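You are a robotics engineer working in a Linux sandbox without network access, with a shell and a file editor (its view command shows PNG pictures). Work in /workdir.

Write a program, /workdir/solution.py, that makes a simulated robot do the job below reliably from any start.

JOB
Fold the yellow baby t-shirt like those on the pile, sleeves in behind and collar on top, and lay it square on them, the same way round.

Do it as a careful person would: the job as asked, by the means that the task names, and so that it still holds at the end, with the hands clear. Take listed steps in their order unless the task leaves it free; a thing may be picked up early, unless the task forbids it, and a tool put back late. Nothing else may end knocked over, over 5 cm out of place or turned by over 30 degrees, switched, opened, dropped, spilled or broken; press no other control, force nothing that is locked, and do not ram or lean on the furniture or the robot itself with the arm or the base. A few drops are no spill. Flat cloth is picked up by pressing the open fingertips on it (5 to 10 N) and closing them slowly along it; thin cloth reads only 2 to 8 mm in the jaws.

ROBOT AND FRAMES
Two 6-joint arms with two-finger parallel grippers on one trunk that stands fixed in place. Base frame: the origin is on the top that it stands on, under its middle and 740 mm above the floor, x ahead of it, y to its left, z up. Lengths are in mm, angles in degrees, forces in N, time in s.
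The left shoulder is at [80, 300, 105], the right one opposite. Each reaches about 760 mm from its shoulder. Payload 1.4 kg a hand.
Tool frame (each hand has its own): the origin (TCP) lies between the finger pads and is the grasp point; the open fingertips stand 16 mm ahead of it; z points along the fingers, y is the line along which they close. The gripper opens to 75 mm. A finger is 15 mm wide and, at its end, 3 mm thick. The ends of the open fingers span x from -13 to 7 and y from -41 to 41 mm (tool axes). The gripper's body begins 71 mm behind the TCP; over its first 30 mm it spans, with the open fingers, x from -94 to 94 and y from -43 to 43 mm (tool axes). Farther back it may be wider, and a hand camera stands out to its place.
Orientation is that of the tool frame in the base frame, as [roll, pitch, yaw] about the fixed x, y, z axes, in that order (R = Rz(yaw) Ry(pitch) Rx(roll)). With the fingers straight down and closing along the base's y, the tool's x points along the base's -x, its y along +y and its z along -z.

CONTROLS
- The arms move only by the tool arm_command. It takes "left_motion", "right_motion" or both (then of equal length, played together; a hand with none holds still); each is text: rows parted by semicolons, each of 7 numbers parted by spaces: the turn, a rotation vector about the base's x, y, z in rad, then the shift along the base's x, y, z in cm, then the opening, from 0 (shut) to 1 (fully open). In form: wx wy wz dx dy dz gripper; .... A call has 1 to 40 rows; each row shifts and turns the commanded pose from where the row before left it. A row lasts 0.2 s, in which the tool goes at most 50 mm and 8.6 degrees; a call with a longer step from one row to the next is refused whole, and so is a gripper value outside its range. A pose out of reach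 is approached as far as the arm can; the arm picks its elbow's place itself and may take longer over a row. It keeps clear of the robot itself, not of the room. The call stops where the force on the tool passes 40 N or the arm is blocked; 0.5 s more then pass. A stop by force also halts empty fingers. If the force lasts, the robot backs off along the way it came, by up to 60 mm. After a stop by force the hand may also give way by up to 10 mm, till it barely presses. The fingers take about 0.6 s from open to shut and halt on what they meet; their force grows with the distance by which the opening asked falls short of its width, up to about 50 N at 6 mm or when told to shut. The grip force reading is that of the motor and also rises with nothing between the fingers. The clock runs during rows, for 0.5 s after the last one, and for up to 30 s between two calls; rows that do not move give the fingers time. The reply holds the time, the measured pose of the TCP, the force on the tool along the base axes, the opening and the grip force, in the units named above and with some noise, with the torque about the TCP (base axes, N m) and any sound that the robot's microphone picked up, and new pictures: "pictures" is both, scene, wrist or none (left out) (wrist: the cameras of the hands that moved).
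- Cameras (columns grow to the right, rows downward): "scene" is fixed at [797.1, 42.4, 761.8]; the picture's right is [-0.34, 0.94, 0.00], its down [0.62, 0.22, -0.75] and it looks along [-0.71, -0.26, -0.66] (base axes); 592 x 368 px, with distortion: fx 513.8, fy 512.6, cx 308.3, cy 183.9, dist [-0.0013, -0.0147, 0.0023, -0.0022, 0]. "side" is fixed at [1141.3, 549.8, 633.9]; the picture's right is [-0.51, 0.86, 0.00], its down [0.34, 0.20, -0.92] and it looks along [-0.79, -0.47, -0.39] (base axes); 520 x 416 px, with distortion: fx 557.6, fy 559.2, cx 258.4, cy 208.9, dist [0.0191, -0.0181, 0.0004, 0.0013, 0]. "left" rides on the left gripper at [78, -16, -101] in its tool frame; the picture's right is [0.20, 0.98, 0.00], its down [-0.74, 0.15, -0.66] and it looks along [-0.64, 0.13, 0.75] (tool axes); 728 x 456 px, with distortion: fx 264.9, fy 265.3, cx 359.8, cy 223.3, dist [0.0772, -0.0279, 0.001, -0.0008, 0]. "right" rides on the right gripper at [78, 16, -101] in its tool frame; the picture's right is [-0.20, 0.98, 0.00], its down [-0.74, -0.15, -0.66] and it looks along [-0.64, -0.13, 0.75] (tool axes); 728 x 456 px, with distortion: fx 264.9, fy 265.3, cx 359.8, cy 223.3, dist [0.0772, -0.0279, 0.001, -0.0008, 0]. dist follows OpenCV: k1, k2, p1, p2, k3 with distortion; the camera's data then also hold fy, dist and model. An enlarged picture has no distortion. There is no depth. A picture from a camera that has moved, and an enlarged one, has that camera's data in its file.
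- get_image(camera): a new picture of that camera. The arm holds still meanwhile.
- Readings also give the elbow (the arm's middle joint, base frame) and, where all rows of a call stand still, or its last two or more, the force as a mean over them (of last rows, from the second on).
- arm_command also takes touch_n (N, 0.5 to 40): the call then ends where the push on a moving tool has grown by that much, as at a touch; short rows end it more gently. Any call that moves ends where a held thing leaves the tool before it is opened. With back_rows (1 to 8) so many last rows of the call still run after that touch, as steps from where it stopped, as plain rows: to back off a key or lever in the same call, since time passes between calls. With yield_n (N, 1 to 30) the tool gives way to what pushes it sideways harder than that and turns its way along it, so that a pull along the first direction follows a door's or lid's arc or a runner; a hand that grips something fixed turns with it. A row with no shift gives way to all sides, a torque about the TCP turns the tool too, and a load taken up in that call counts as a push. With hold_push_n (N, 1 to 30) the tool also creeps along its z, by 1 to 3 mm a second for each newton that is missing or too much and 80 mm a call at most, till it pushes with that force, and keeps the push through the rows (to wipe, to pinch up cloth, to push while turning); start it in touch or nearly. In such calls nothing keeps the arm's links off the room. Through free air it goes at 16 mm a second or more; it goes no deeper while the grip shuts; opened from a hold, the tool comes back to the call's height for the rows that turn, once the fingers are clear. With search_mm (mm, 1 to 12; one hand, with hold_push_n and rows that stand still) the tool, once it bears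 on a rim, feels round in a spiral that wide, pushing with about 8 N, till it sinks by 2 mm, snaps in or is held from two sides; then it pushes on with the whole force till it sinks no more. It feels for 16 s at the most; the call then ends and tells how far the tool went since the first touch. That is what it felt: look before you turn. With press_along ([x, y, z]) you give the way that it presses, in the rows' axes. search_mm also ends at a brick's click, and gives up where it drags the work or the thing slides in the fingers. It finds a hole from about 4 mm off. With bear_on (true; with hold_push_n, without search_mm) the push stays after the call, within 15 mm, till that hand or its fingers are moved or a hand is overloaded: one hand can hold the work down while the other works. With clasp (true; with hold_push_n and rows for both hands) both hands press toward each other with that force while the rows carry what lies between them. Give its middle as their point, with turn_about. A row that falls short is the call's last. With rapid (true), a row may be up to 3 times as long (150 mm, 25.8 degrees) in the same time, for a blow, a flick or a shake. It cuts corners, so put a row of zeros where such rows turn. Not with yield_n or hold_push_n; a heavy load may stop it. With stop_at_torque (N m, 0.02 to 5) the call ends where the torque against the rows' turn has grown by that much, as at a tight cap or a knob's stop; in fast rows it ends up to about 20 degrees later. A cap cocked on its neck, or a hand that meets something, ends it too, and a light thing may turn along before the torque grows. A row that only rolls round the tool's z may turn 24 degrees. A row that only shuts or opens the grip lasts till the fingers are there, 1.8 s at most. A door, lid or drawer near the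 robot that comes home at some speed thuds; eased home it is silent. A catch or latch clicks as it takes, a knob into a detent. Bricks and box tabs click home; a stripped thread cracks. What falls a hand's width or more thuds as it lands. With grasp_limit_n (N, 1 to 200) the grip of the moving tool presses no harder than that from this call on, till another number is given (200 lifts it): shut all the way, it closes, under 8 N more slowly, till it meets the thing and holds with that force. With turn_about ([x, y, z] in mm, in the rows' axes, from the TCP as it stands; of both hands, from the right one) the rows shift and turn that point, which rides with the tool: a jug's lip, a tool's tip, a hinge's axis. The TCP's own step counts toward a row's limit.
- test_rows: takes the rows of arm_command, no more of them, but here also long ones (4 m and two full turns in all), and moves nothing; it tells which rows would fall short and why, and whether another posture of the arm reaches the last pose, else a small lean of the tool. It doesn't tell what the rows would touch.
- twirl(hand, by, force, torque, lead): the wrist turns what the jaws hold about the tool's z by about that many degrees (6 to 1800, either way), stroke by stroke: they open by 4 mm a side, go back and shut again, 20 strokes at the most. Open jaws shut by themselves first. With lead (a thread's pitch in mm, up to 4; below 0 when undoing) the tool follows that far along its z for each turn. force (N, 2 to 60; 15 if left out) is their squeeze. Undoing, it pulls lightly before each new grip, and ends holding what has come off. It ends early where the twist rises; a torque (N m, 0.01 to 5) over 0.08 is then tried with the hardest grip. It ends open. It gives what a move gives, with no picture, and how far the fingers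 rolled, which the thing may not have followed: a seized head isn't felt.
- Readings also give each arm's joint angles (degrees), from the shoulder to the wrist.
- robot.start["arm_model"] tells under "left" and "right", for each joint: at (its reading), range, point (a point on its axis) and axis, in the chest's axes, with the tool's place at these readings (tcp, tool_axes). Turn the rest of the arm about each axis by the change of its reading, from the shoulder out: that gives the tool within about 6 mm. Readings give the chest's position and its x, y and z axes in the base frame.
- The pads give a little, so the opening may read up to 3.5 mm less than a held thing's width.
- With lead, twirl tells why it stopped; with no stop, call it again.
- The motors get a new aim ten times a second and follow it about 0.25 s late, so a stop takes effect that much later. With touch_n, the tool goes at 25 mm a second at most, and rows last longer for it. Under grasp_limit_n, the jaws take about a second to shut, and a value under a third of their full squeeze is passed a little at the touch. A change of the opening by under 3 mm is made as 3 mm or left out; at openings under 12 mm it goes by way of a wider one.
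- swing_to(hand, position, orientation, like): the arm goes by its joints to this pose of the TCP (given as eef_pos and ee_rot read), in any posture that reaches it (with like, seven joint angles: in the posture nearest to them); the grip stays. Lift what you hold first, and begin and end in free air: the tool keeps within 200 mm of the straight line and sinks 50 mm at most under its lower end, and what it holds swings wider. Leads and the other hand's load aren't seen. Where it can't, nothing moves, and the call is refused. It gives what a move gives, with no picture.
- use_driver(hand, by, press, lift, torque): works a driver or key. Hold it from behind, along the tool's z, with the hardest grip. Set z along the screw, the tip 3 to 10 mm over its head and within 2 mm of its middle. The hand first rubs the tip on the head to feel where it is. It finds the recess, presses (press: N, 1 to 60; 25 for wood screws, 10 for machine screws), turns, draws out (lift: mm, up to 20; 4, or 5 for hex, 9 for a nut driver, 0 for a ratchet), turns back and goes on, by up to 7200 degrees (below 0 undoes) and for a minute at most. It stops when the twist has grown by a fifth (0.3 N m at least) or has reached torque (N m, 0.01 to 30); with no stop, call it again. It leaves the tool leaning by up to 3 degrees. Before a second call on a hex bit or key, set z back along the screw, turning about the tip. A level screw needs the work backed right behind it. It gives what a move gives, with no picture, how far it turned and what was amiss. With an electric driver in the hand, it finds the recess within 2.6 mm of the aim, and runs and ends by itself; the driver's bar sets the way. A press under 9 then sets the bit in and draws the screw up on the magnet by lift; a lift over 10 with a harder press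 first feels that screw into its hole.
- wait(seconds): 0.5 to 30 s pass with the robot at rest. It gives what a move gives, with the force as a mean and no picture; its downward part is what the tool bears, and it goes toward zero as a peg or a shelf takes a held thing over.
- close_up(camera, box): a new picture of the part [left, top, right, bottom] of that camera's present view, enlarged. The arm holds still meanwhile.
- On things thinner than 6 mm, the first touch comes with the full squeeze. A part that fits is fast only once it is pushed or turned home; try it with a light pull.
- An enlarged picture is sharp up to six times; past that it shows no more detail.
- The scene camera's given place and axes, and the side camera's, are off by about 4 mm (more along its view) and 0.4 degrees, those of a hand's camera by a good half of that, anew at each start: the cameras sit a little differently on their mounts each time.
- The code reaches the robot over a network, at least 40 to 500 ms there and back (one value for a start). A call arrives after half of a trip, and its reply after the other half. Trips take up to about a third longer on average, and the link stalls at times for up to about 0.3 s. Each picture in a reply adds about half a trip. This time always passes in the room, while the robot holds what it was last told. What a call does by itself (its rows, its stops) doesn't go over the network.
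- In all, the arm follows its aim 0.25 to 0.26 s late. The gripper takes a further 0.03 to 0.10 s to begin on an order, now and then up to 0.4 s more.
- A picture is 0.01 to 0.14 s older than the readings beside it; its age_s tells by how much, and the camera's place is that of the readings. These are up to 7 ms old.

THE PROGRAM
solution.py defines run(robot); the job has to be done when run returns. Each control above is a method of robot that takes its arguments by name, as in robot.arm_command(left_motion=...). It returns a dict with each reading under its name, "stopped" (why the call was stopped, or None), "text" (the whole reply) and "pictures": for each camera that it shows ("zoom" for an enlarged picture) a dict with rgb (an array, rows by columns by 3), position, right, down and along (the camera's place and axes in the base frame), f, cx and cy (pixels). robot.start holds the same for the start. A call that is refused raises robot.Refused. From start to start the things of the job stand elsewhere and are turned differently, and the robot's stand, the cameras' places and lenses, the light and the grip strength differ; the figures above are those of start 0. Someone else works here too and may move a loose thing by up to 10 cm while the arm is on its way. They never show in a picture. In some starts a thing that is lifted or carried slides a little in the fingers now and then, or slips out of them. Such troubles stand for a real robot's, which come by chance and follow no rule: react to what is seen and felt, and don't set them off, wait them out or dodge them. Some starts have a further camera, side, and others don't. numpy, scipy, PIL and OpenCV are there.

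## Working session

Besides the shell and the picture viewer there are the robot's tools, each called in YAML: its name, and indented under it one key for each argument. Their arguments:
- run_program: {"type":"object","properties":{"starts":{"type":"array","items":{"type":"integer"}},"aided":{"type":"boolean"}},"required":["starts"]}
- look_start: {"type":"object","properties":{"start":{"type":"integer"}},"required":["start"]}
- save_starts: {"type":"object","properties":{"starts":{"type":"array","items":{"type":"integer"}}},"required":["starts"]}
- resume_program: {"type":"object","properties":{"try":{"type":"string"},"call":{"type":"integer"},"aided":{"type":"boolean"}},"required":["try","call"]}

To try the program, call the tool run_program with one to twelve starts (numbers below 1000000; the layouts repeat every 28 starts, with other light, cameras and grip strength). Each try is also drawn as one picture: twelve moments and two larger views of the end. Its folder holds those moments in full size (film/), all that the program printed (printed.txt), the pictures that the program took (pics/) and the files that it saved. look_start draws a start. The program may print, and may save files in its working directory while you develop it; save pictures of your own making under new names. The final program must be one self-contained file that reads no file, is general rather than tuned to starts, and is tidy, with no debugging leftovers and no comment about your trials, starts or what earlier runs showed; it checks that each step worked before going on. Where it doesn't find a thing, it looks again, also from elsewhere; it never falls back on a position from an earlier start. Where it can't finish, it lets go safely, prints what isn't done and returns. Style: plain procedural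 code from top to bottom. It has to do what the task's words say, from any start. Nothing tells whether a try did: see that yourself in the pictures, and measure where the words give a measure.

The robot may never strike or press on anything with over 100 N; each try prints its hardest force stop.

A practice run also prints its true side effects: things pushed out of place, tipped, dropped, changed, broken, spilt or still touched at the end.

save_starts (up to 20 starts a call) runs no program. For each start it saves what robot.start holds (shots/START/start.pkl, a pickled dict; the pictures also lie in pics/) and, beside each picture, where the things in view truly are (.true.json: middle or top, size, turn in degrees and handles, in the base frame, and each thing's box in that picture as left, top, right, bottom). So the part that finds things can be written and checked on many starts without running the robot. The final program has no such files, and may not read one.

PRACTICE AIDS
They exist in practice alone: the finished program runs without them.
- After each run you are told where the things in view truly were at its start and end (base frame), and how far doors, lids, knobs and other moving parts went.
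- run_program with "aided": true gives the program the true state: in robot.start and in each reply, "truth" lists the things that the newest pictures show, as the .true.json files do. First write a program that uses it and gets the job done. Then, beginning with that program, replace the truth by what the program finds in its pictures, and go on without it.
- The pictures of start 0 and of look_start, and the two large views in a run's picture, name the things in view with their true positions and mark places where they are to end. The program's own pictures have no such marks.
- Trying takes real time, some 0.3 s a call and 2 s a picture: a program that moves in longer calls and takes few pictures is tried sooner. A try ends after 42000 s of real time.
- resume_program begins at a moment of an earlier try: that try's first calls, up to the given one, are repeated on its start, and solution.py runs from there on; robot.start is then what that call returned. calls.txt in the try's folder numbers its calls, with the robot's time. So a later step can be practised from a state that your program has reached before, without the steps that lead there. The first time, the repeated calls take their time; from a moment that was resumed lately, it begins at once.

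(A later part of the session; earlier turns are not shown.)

View /workdir/view/a.png

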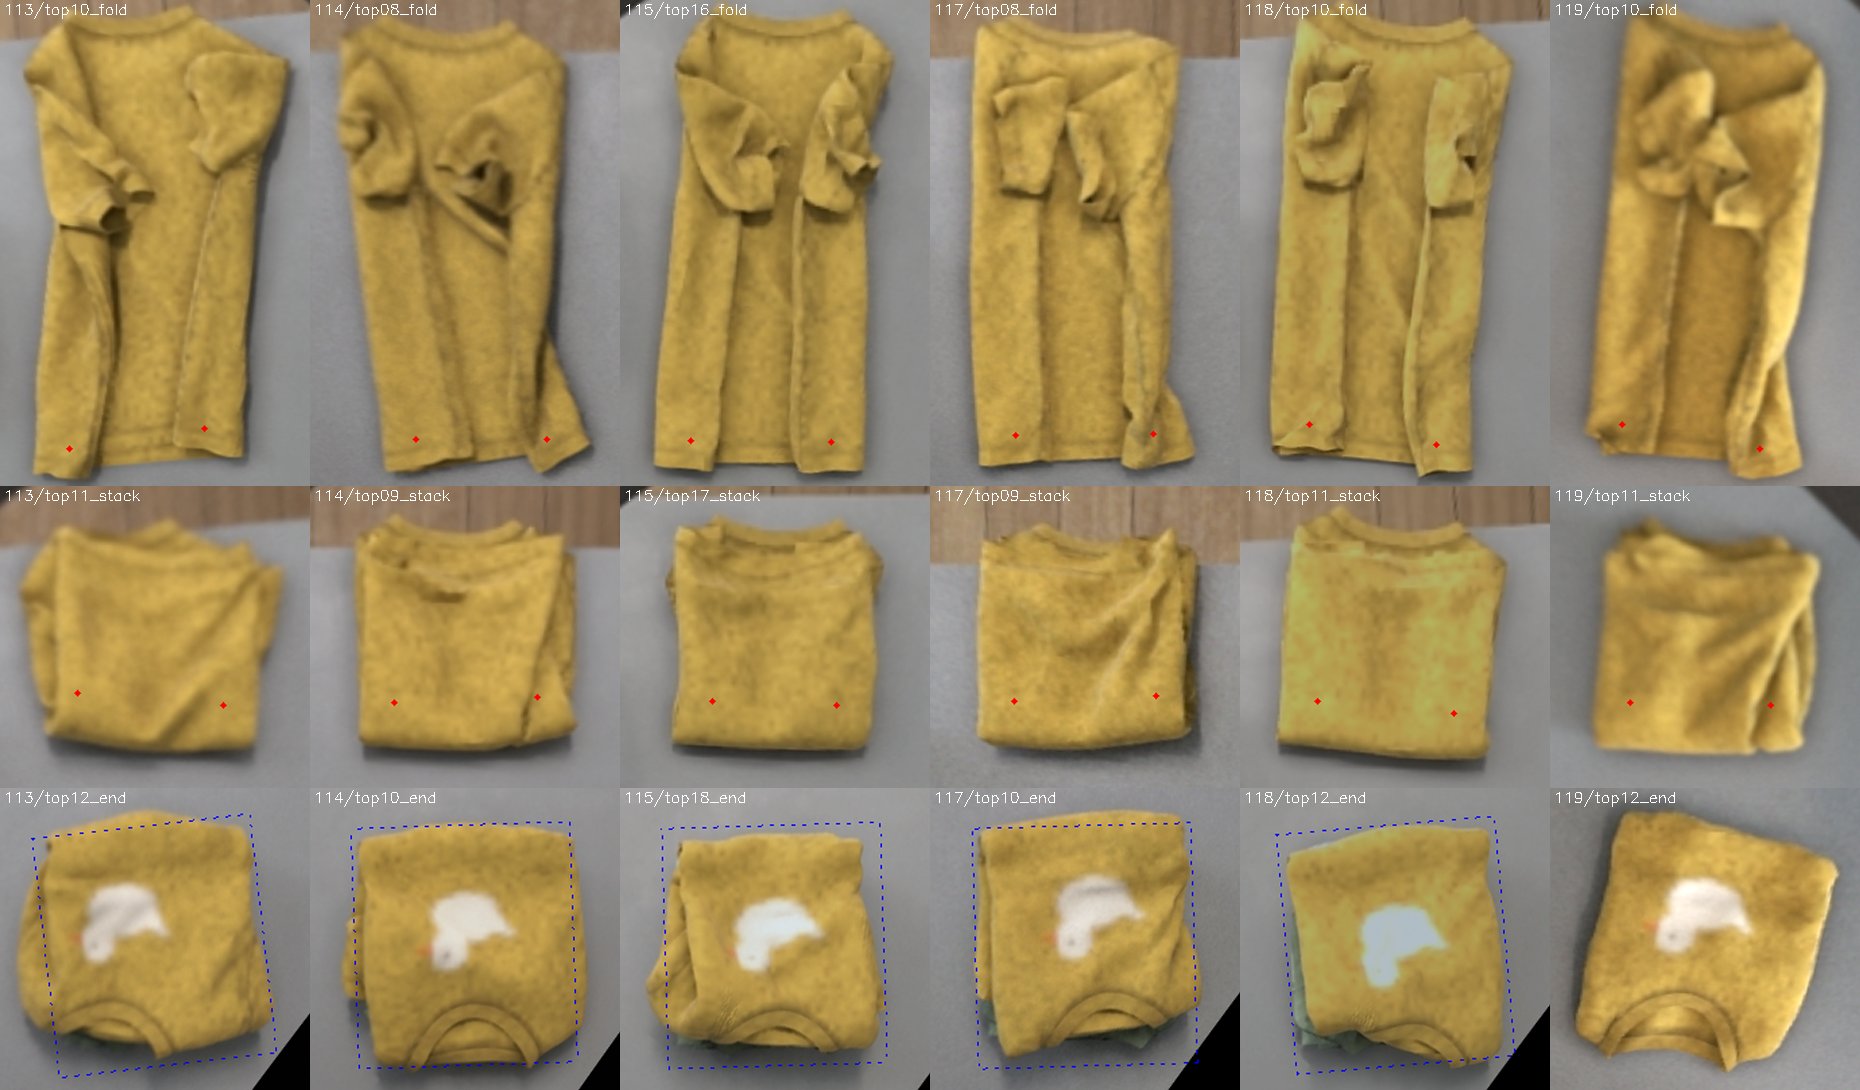

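```bash
cd /workdir; ls; wc -l src/*.py; cat build.sh
```

```text
__pycache__
build.sh
old
pics
runs
shots
solution.py
src
start0
tools
view
  229 src/act.py
   51 src/dbg.py
    8 src/e23.py
    9 src/e24.py
   13 src/e25.py
   54 src/e26.py
   44 src/e26lib.py
   36 src/e27.py
   39 src/e28.py
   17 src/e29.py
   39 src/e30.py
   16 src/e31.py
   46 src/e32.py
  159 src/fit.py
  425 src/fold.py
  183 src/kin.py
   18 src/main0.py
    5 src/mk.py
  144 src/mot.py
    1 src/off6.py
    6 src/res.py
   96 src/top.py
  141 src/vis.py
 1779 total
#!/bin/bash
# build.sh part... : solution.py = library + parts
cd /workdir; (cd src; cat kin.py mot.py vis.py top.py fit.py act.py fold.py dbg.py "$@") > solution.py
```

```bash
cd /workdir; cat src/fold.py
```

```text
# ---------------------------------------------------------------- looking

MOST_STEPS = 150


def find_table():
    """Notes the table's grey in each hand's camera, and how far ahead it ends."""
    cameras = views_from(SURVEY)
    state["edge"] = min(map(table_edge, cameras))
    state["farthest"] += 150.0 * (state["edge"] < FARTHEST)
    state["grey"] = {camera["hand"]: camera["grey"] for camera in cameras}
    say("EDGE", list(map(table_edge, cameras)))


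def find_things(height=8.0):
    """Notes where the pile and the basket stand; gives the cameras that have looked, and the shirt's cells."""
    state["steps"] += 1
    if state["steps"] > MOST_STEPS:
        raise Failed("the t-shirt has not come out neatly folded on the pile, after many tries")
    for further in ([], [PARKED], [OUTWARD]):
        cameras, found = [], []
        for postures in (*further, ASIDE, SURVEY):
            views = views_from(postures) + ([look("scene")] if postures is PARKED else [])
            found += [(length(pile[0][0] - view["position"][:2]), pile) for view, pile in zip(views, map(pile_in, views)) if pile]
            cameras = views + cameras
        if found:
            state["pile"], state["pile size"] = min(found, key=lambda sight: sight[0])[1]
            say("  pile", state["pile"][0], heading(state["pile"][1][0]), state["pile size"])
        mask = shirt_mask(cameras, height)
        keep_cameras(cameras)
        if "pile" in state and mask.sum() > 6000:
            pile = box(state["pile"], *np.outer(state["pile size"] - 30.0, (-0.5, 0.5)))
            state["clear"] = np.minimum(distance_to(pile) - 15.0, distance_to(np.any(list(map(basket_cells, cameras[2:4])), 0))).clip(0.0)
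            return cameras, mask
    raise Failed("the yellow t-shirt is not to be seen" if "pile" in state else "the pile of folded shirts is not to be seen")


def lane(half):
    """The y about which something of this half width lies clear of pile and basket, and in reach of both hands."""
    taken = points_of(state["clear"] < 1.0)[:, 1]
    return np.clip(np.min(taken[taken > 0.0], initial=300.0) - 25.0 - half, -140.0, -50.0)


# ---------------------------------------------------------------- spreading the shirt out

def laying(spots, inwards, wide, apart, hang, end, line, run, **grip):
    """Lifts the shirt till it hangs, turns the spots' line, and draws it down over the length run to the frame end."""
    middle = np.mean(spots, 0)
    turn = wrap(line - heading(spots[0] - spots[-1])) * (len(spots) - 1)
    hub = out_of(end, (np.clip(into(end, middle)[0], 130.0, 200.0), 0.0))
    close, low = length(spots[0] - spots[-1]), min(hang, run - 20.0)
    way = [(0.85 * middle + 0.15 * hub, 80.0, 0.0, close, 0.0), ((middle + hub) / 2, 0.85 * hang, 0.4, close, 0.0),
           (hub, hang + 30.0, 1.0, close, 0.0), (hub, hang + 30.0, 1.0, wide, 0.0)]
    way += [(out_of(end, (u, 0.0)), z, 1.0, apart, tilt) for u, z, tilt in (
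        (run, hang + 15.0, 0.0), (0.75 * run, low - 40.0, 0.0), (40.0, 25.0, 10.0), (0.0, 14.0, 15.0))]
    return action(spots, inwards, [[stop(xy + gap / 2 * toward(heading(spot - middle) + share * turn), z, share * turn, tilt * end[1][0])
                                    for xy, z, share, gap, tilt in way] for spot in spots], BRUSH_OFF, **grip)


def aside():
    """Where a lay across the table ends, clear of the pile."""
    return frame_at((min(state["edge"] - 135.0, 310.0), lane(0.0) + 50.0), -90.0)


def spreadings(corners, edge, run, apart=None):
    """Ways to lay the shirt across the table by one corner, or toward the robot by two that are held that far apart."""
    spots, inwards = [point + (26.0 if edge else 14.0) * inward for point, inward, _ in corners], [inward for _, inward, _ in corners]
    if len(corners) == 1:
        ways = [(0.0, 0.0, 385.0, aside(), 0.0, run)]
    else:
        wide, spans = (apart, (apart, 0.88 * apart, 0.75 * apart)) if apart else (410.0, (330.0,))
        lines = sorted((90.0, -90.0), key=lambda line: abs(wrap(line - heading(spots[0] - spots[1]))))
        ways = [(wide, gap, 250.0 if wide > 300.0 else 290.0, frame_at((x, lane(gap / 2 + 40.0)), 0.0), line, 520.0 - x)
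                for gap in spans for x in (190.0, 205.0, 230.0) for line in lines]
    return (laying(spots, inwards, *way, slack=45.0 if edge else 90.0, thick=28.0, edge=edge) for way in ways)


def lay(plan, mask, layings):
    """Lays the shirt by the plan. Two hands first draw it taut and go on by the layings for that span, which is returned."""
    span, pair = 0.0, len(plan["jobs"]) == 2
    if not grab(plan, mask):
        state["held"] = state["held"] if state["moved"] else [job["spot"] for job in plan["jobs"].values()]
        return span
    if pair and carry(plan, 0, 3):
        move(paths_of(plan, stops_of(plan, 3, 4)), speed=8.0, touch_n=6.0)
        left, right = (p + axes @ FINGERTIPS for p, axes in map(pose, HANDS))
        span = length(left - right)
        say("  span", round(span))
        plan = replanned(plan, layings(0.96 * span)) or plan
    finish(plan, 4 * pair)
    state["held"] = [job["end"] for job in plan["jobs"].values()]
    return span


def spread(mask):
    """Opens the shirt out: by two corners if they lie far apart, else by the one that hung lowest the last time."""
    middle = points_of(mask)[distance_to(~mask)[mask].argmax()]
    held = state["held"] or [middle]
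    corners = corners_of(grown(grown(mask, -5), 5) & box(frame_at((0, 0), 0), (0, state["edge"]), (-900, 900)))
    corners = [corner for corner in corners if state["clear"][cell(corner[0])] > 15.0 and not floor_at(middle)]

    def farthest_from(places):
        return sorted(corners, key=lambda corner: 0.8 * max(corner[2], 70.0) - length(corner[0] - places).min())

    least = 240.0 if mask.sum() > 50000 else state["least"]
    pairs = [(first, second) for first in farthest_from(held)[:2] for second in farthest_from([first[0]])
             if length(first[0] - held).min() > 70.0 and length(first[0] - second[0]) > least]
    choices = itertools.product((430.0, 250.0), pairs + list(zip(farthest_from(held))), (True, False))
    for run, chosen, edge in (*choices, (250.0, [(middle, toward(0.0), 180.0)], False)):
        plan = first_plan(spreadings(chosen, edge, run))
        if plan:
            break
    else:
        raise Failed("the shirt is out of reach")
    say("SPREAD", [(c[0].round(), round(c[2])) for c in chosen], round(length(chosen[0][0] - chosen[-1][0])), edge, run)
    state["least"] = min(state["least"] - 20.0, 335.0) if len(chosen) == 1 else np.inf
    if lay(plan, mask, partial(spreadings, chosen, edge, run)) > 320.0:
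        state["least"] = 200.0


def folding_place(sleeve):
    """Where the hem is to lie for the shirt to be on the table, with this much room for its left sleeve, and near the robot's middle."""
    x = np.clip(state["edge"] - 315.0, 120.0, 170.0)
    outline = [(u, min(sleeve, HALF_WIDTH + 25.0)) for u in (0.0, 60.0, 120.0)] + [(u, sleeve) for u in (200.0, 250.0, 300.0)]
    free = [y for y in range(-170, -19, 5) if state["clear"][cell(np.add(outline, (x, y)))].min() > 15.0]
    return frame_at((x, max(free, default=-170.0)), 0.0)


def hem_layings(spots, hem, end, runs, apart=None):
    """Ways to lay the shirt by the corners of its hem, held that far apart, to the frame end."""
    return (laying(spots, [hem[1][0]] * 2, apart or 220.0, apart or 204.0, 303.0, end, heading(end[1][1]), run, slack=45.0) for run in runs)


def lay_by_hem(mask, hem, face_up):
    """Lays the shirt face down at the folding place or, where that needs too great a turn, part of the way round.

    Tells whether it was laid at the folding place.
    """
    spots = []
    for side in SIDES[::-1] if face_up else SIDES:
        v = side * (edge_at(mask, hem, 24.0, side) - 24.0)
        spots.append(out_of(hem, (extent(mask, hem, 0, v)[0] + 22.0, v)))
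    x, y = folding_place(200.0)[0]
    direct = partial(hem_layings, spots, hem, frame_at((max(x + 25.0, 158.0), np.clip(y, -145.0, -25.0)), 0.0), (368.0, 340.0))
    for layings in (direct, partial(hem_layings, spots, hem, aside(), (340.0, 290.0, 240.0, 190.0))):
        plan = first_plan(layings())
        if plan:
            say("HEM", hem[0], round(heading(hem[1][0])), "up" * int(face_up), "direct" if layings is direct else "turn", round(length(spots[0] - spots[1])))
            lay(plan, mask, layings)
            return layings is direct
    spread(mask)
    return False


def flat_frame(mask, hem):
    """The frame of the shirt if it lies flat with its sleeves out and its collar ahead, else None."""
    rows = np.array([30.0, 70.0, 110.0, 150.0])
    edges = np.array([extent(mask, hem, 1, u) for u in rows])
    slope, start = np.polyfit(rows, edges.mean(1), 1)
    frame = frame_at(out_of(hem, (0.0, start + 30.0 * slope)), heading(hem[1][0]) + np.degrees(slope) / 2)
    ends = [out_of(frame, (extent(mask, frame, 0, v)[1], v)) for v in (-85.0, -42.0, 0.0, 42.0, 85.0)]
    short = [(u - into(frame, end)[0]) * (end[0] < state["edge"] - 12.0) for u, end in zip((304, 325, 315, 325, 304), ends)]
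    sleeves = [(side * into(frame, points_of(mask))[:, 1]).max() for side in SIDES]
    say("  flat?", frame[0], round(heading(frame[1][0])), "widths", np.ptp(edges, axis=1), "short", np.array(short), "sleeves", np.array(sleeves))
    flat = np.ptp(edges, axis=1).min() > 2 * HALF_WIDTH - 12.0 and max(short) < 22.0 and min(sleeves) > 144.0
    way = heading(frame[1][0]) + heading((SHIRT_LENGTH, 0.8 * neck_in(mask, frame)))
    say(*["  edges", frame[0], round(way, 1), "neck"] if flat else [""])
    return frame_at(frame[0], way) if flat and abs(way) < 30.0 else None


def flatten():
    """Works on the shirt till it lies flat and face down; gives its cells and its frame."""
    lays_left, state["held"] = 0, []
    for step in itertools.count():
        cameras, mask = find_things()
        hem = hem_in(mask, state["held"])
        face_up = hem and is_face_up(cameras, mask, hem)
        frame = hem and not face_up and flat_frame(mask, hem)
        if frame and step:
            return mask, frame
        if hem and lays_left > 0:
            lays_left -= 1 + 2 * lay_by_hem(mask, hem, face_up)
        else:
            spread(mask)
            lays_left = 7


# ---------------------------------------------------------------- folding and stacking

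PACKET = np.array([166.0, 152.0])  # the length and width to which the shirt is folded
STACKED = np.array([176.0, 160.0])  # and those that it then takes, like the shirts of the pile
ROWS = {"body": np.array([20.0, 60.0, 100.0]), "sleeve": np.array([150.0, 195.0, 240.0, 280.0])}


def edges_of(mask, frame, side, parts=ROWS):
    return np.array([edge_at(mask, frame, u, side) for part in parts for u in ROWS[part]])


def followed(before, frame, side):
    """The shirt's cells and frame after a step that has left its hem and this side's edge as they were."""
    after, rows = find_things(9.0)[1], np.linspace(30.0, 170.0, 6)
    now = frame[0] + points_of(after).mean(0) - points_of(before).mean(0), frame[1]
    for _ in range(3):
        ahead = np.percentile(into(now, points_of(after))[:, 0], 2) - np.percentile(into(frame, points_of(before))[:, 0], 2)
        slope, start = np.polyfit(rows, [side * (edge_at(after, now, u + ahead, side) - edge_at(before, frame, u, side)) for u in rows], 1)
        now = frame_at(out_of(now, (ahead, start)), heading(now[1][0]) + np.degrees(slope))
    say("  edges", now[0], round(heading(now[1][0]), 1), edges_of(after, now, 1.0), edges_of(after, now, -1.0))
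    return after, now


def placed(mask, frame, sleeve):
    """Slides the shirt by its leading edge to the folding place, unless it lies near enough; gives its cells and frame."""
    for slack in (1.0, 1.6):
        place = folding_place(sleeve)
        (x, y), turn = frame[0] - place[0], heading(frame[1][0])
        if max(frame[0][0] - 125.0, x + 8.0) > 0.0 and max(x / 15.0, -y / 21.0, y / 12.0, abs(turn) / 9.0) < slack:
            break
        y += 3.0 * turn
        grips = itertools.product((55.0, 235.0), [-np.sign(y)]) if abs(y) > abs(x) else itertools.product([25.0 if x > 0 else 250.0], SIDES)
        spots = [(u, side * min(edge_at(mask, frame, u, side) - 20.0, HALF_WIDTH + 15.0)) for u, side in grips]
        say("SLIDE", place[0], np.array(spots).ravel())
        slide(mask, out_of(frame, spots), out_of(place, spots))
        mask, frame = followed(mask, frame, -1.0)
    return mask, frame


def side_folds(mask, frame, side, parts, pull=0.0):
    """Ways to turn these parts of one side onto the back, the sleeve farther by pull."""
    rows, out = np.arange(172.0, 300.0, 8.0), side * frame[1][1]
    edges = np.array([edge_at(mask, frame, u, side) for u in rows])
    cuff = min(np.average(rows, weights=np.maximum(edges - edges.max() + 30.0, 0.0)) + 14.0, 256.0)
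    for low, opening in itertools.product((32.0, 52.0), (40.0, 30.0)):
        near, far = edge_at(mask, frame, low, side) - 16.0, edge_at(mask, frame, cuff, side) - 20.0
        inner, end, slant = 51.0 - 5.0 * side, 130.0 - far / 2 - pull, np.interp(far, (140.0, 175.0), (0.04, 0.15))
        arches = {"body": (low, near, 0.1, [(near - 10, 20, 5), (near - 20, 30, 20), ((near - 20 + inner) / 2, 33, 35),
                                          (inner - 2, 30, 42), (inner - 3, 23, 48), (inner, 16, 50)]),
                  "sleeve": (cuff, far, slant, [(far - 12, 22, 0), (far - 24, 34, 0), ((far - 24 + end) / 2, 32 + 0.15 * (far - end), 0),
                                                (end, 38, 10), (end - 4, 30, 25), (end - 2, 22, 35)])}
        spots, ways = [], []
        for u, start, slant, arch in map(arches.get, parts):
            spots.append(out_of(frame, (u, side * start)))
            ways.append([stop(out_of(frame, (u + slant * (v - start), side * v)), z, 0.0, tilt * out) for v, z, tilt in arch])
        yield action(spots, [-out, -out], ways, SIDE_OFF, opening, slack=30.0)


def crease_seen(hand, frame, side):
    """How far from the shirt's middle the hand that holds a sleeve sees the shoulder's crease."""
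    camera = look(hand)
    cloth, seen = cloth_in(camera, 22.0)
    edges = {u: edge_at(largest(cloth), frame, u, side) for u in (195.0, 220.0, 245.0, 270.0) if cloth.any()}
    keep_views("held", [camera], frame=frame, side=side)
    say("  held", np.array(list(edges.values())), [int(seen[cell(out_of(frame, (u, side * (v + 5.0))))]) for u, v in edges.items()])
    return np.mean([v for u, v in edges.items() if v > 55.0 and seen[cell(out_of(frame, (u, side * (v + 5.0))))]] or 0.0)


def fold_side(mask, frame, side, parts):
    """Turns these parts of one side onto the back, drawing the sleeve on till the shoulder is seen to be narrow enough."""
    folds = partial(side_folds, mask, frame, side)
    plan = first_plan(folds(parts), 90.0, [HANDS[::-int(side)][-len(parts):]]) or first_plan(folds(parts), 90.0)
    if not plan:
        parts = parts[-1:]
        plan = first_plan(folds(parts))
    say("SIDE", side, plan and [(h, parts[j["number"]]) for h, j in plan["jobs"].items()])
    if not plan or not grab(plan, mask):
        return
    hand, pull = max(plan["jobs"], key=lambda hand: plan["jobs"][hand]["number"]), 0.0
    for attempt in range(2 if carry(plan, 0, 4) and "sleeve" in parts else 0):
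        excess = crease_seen(hand, frame, side) - PACKET[1] / 2
        if excess < 4.0:
            break
        pull += min(1.3 * excess, 25.0)
        plan = replanned(plan, folds(parts, pull)) or plan
        move(paths_of(plan, stops_of(plan, 3, 4)))
    finish(plan, 4)


def half_folds(mask, frame):
    """Ways to turn the hem of the narrowed shirt over onto its shoulders."""
    hem, chest = extent(mask, frame, 1, 28.0), extent(mask, frame, 1, 250.0)
    collar = np.clip(into(frame, points_of(mask))[:, 0].max(), SHIRT_LENGTH - 15.0, SHIRT_LENGTH + 3.0)
    for inset in (24.0, 17.0, 11.0):
        spots, ways = [], []
        for v, drift in zip(hem + [inset, -inset], (chest - hem).mean() + np.array([-5.0, 5.0])):
            start = extent(mask, frame, 0, v)[0] + 21.0
            end = 2 * (collar - PACKET[0]) - 22.0 - start
            spots.append(out_of(frame, (start, v)))
            arch = [(0.02, 0.2, 0.0), (0.14, 0.4, 0.0), (0.5, 0.47, 5.0), (0.78, 0.39, 15.0), (0.94, 0.26, 25.0), (1.0, 0.14, 35.0)]
            ways.append([stop(out_of(frame, (start + share * (end - start), v + min(2 * share, 1.0) * drift)),
                              rise * (end - start), 0.0, -tilt * frame[1][0]) for share, rise, tilt in arch])
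        yield action(spots, [frame[1][0]] * 2, ways, LIFT_OFF, opening=44.0, slack=35.0, thick=18.0)


def fold(mask, frame):
    """Folds the flat shirt into a packet that lies face down; gives its cells and frame, or None if a fold went wrong."""
    for side in SIDES:
        for attempt in range(3):
            parts = [part for part, most in (("body", 100.0), ("sleeve", 128.0)) if edges_of(mask, frame, side, [part]).max() > most]
            if not parts:
                break
            if len(parts) == 2:
                mask, frame = placed(mask, frame, edges_of(mask, frame, 1.0).max() + 35.0 * (side > 0))
            fold_side(mask, frame, side, parts)
            mask, frame = followed(mask, frame, -side)
        if np.abs(edges_of(mask, frame, side) - PACKET[1] / 2).max() > 22.0:
            return None
    for attempt in range(3):
        slope, start = np.polyfit(np.concatenate(list(ROWS.values())), (edges_of(mask, frame, 1.0) - edges_of(mask, frame, -1.0)) / 2, 1)
        frame = frame_at(out_of(frame, (0.0, start)), heading(frame[1][0]) + np.degrees(slope))
        plan = first_plan(half_folds(mask, frame))
        say("HALF", into(frame, points_of(mask))[:, 0].max())
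        if plan and grab(plan, mask):
            finish(plan)
            return find_things(18.0)[1], frame
        mask, frame = followed(mask, frame, 1.0)
    return None


def packet_in(mask, way):
    """The frame in the middle of a packet's closed end that points about this way, its length and width, and how well it fills them."""
    middle, _, turn = cv2.minAreaRect(points_of(mask).astype(np.float32))
    frame = frame_at(middle, turn + 90.0 * np.round(wrap(way - turn) / 90.0))
    frame = fitted_box(2.0 * mask - 1.0, np.sqrt(12.0) * into(frame, points_of(mask)).std(0), frame)
    size = np.ptp(np.percentile(into(frame, points_of(mask)), [0.2, 99.8], axis=0), axis=0)
    return (out_of(frame, (extent(mask, frame, 0, 0.0)[0], 0.0)), frame[1]), size, mask.sum() / size.prod()


def turnings(mask, packet, long, over, goal):
    """Ways to lift a packet by the corners of its closed end and to lay it, turned over or not, with its collar ahead in goal.

    From the third stop to the seventh the hands swing the collar ahead, so that it lands face up.
    """
    turn = wrap(heading(goal[1][0]) - heading(packet[1][0]) + 180.0 * over)
    corners = extent(mask, packet, 1, 35.0) + [24.0, -24.0]
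    spots = out_of(packet, [(extent(mask, packet, 0, v)[0] + 32.0, v) for v in corners])
    floor, end = floor_at(goal[0]), 35.0 - long / 2
    for hover in np.arange(55.0 if floor else 85.0, 0.0, -10.0):
        way = [(out_of(packet, (u, corners.mean())), floor_at(spots[0]) + z, 0.0, 0.0) for u, z in ((35.0, 100.0), (60.0, long + 20.0))]
        way += [(out_of(goal, (a, 0.0)), floor + z, turn, tilt) for a, z, tilt in (
            (hover - 292.0, long + 20.0, 0.0), (hover - 182.0, long + 20.0, 1.0), (hover - 40.0, long + 5.0, 1.0), (hover - 8.0, 100.0, 10.0),
            (hover, 82.0, 10.0), (0.65 * hover + 0.35 * end, 82.0, 25.0), (0.2 * hover + 0.8 * end, 60.0, 30.0), (end, 24.0, 40.0))]
        ways = [[stop(xy + v * toward(heading(packet[1][1]) + turned), z, turned, tilt * goal[1][0]) for xy, z, turned, tilt in way]
                for v in corners - corners.mean() + [-4.0, 4.0]]
        yield action(spots, [packet[1][0]] * 2, ways, SLIP_OFF, opening=56.0, slack=8.0, thick=30.0)


def haulings(packet, goal):
    """Ways for one hand to draw a packet by its closed end, like a trailer, round a bow and then straight up onto the pile."""
    shares, tongue = np.linspace(0.0, 1.0, 13), 100.0
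    for straight in (230.0, 200.0, 170.0):
        tails = [out_of(packet, (32.0 + tongue, 0.0)), out_of(goal, (straight, 12.0))]
        bow = CubicHermiteSpline([0.0, 1.0], tails, -length(tails[1] - tails[0]) * np.array([packet[1][0], goal[1][0]]))
        places = bow(shares) + tongue * unit(bow(shares, 1))
        turns = np.unwrap(wrap(heading(-bow(shares, 1)) - heading(packet[1][0])), period=360.0)
        heights = np.interp(length(places - goal[0]), (170.0, 260.0), (PILE_HEIGHT + 45.0, 35.0))
        way = [*map(stop, places, heights, turns)] + [stop(out_of(goal, (a, 6.0)), PILE_HEIGHT + z, turns[-1], tilt * goal[1][0])
                                                      for a, z, tilt in ((-12.0, 42.0, 15.0), (-62.0, 26.0, 30.0))]
        yield action(places[:1], [packet[1][0]], [way], SLIP_OFF, opening=56.0, slack=8.0, thick=30.0)


def pile_has_moved():
    """Looks at what shows of the pile, and notes its new place if that differs."""
    views = [pile_cells(look(name)) for name in ("scene", *HANDS)]
    votes = sum(weight * (2.0 * found - seen) for weight, (found, seen) in zip((0.3, 1.0, 1.0), views))
    pile = fitted_box(votes, state["pile size"], state["pile"], 15.0)
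    say("  pile now", pile[0], heading(pile[1][0]), [int(found.sum()) for found, _ in views])
    moved = length(pile[0] - state["pile"][0]) > 15.0
    if moved:
        state["pile"] = pile
    return moved


def untidiness(cameras, mask, packet, fill):
    """The worst fault of the shirt on the pile, as a share of what may be allowed."""
    pile, points, top = (out_of(state["pile"], (5.0, 0.0)), state["pile"][1]), points_of(mask), PILE_HEIGHT + 25.0
    front = mask & box(pile, (0.0, 150.0), (-150.0, 150.0))
    collar, clear = collar_in(cameras, front if front.any() else mask, top, heading(pile[1][0]) + np.array([-15.0, 0.0, 15.0]))
    beyond = np.percentile(into(pile, points), [0.2, 99.8], axis=0) * [[-1.0], [1.0]] - STACKED / 2
    own = into((points.mean(0), packet[1]), points)
    faults = [beyond.max() / 14.0, -beyond.min() / 24.0, np.abs(beyond.sum(0)).max() / 22.0, (1.0 - fill) / 0.2,
              abs(wrap(heading(packet[1][0]) - heading(pile[1][0]))) / 12.0,
              (np.percentile(np.abs(own), 99.8, axis=0) - np.sqrt(3.0) * own.std(0)).max() / 13.0,
              0.45 / max(clear, 0.1), abs(into(packet, out_of(collar, (-35.0, 0.0)))[1]) / 24.0,
              2000.0 / max(1, *(print_area(camera, grown(mask, -12), top) for camera in cameras))]
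    say("RESULT", beyond.T.ravel(), "faults", np.array(faults) * 100)
    keep(None, mask)
    zoom(at(points_of(mask).mean(0), 50), 200)
    return max(faults)


def stack(mask, frame):
    """Brings the packet, which lies face down, onto the pile; tells whether it ends there neat and square, with its collar on top."""
    packet, size, fill = packet_in(mask, heading(frame[1][0]))
    long, face_down, lays = max(size[0], SHIRT_LENGTH - 4.0 - into(frame, packet[0])[0]), True, 0
    for attempt in range(4):
        say("PACKET", packet[0], heading(packet[1][0]), size, long, fill)
        if lays == 2 or fill < 0.78 or (np.abs(size - (PACKET + STACKED) / 2) > (35.0, 28.0)).any():
            return False
        ways = partial(turnings, mask, packet, long, face_down)
        plan = direct = first_plan(ways(state["pile"]), 180.0) or first_plan(ways(state["pile"]))
        if not plan and face_down:
            plan = first_plan(ways(frame_at((310.0, lane(110.0)), 165.0)))
        elif not plan:
            plan = first_plan(haulings(packet, state["pile"]))
        if not plan:
            say("NO STACK PLAN")
            return False
        way, place = heading(packet[1][0]), packet[0]
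        if grab(plan, mask):
            if carry(plan, 0, 3, rest=2) and direct and pile_has_moved():
                plan = replanned(plan, ways(state["pile"])) or plan
                move(paths_of(plan, stops_of(plan, 2, 3)[-1:]), rest=3)
            carry(plan, 3, 7, speed=149.5 if len(plan["jobs"]) == 2 else 48.0)
            lays += finish(plan, 7)
            job = next(iter(plan["jobs"].values()))
            way, place, face_down = way + job["stops"][-1, 3] + 180.0 * face_down, job["end"], False
        floor = floor_at(place + 50.0 * toward(way))
        cameras, mask = find_things(floor + 18.0)
        packet, size, fill = packet_in(mask, way)
        if not face_down:
            long = max(size[0] - 8.0, long - 5.0)
            if untidiness(cameras, mask, packet, fill) < min(0.85 + state["steps"] / 300.0, 1.0):
                return True
    return False
```

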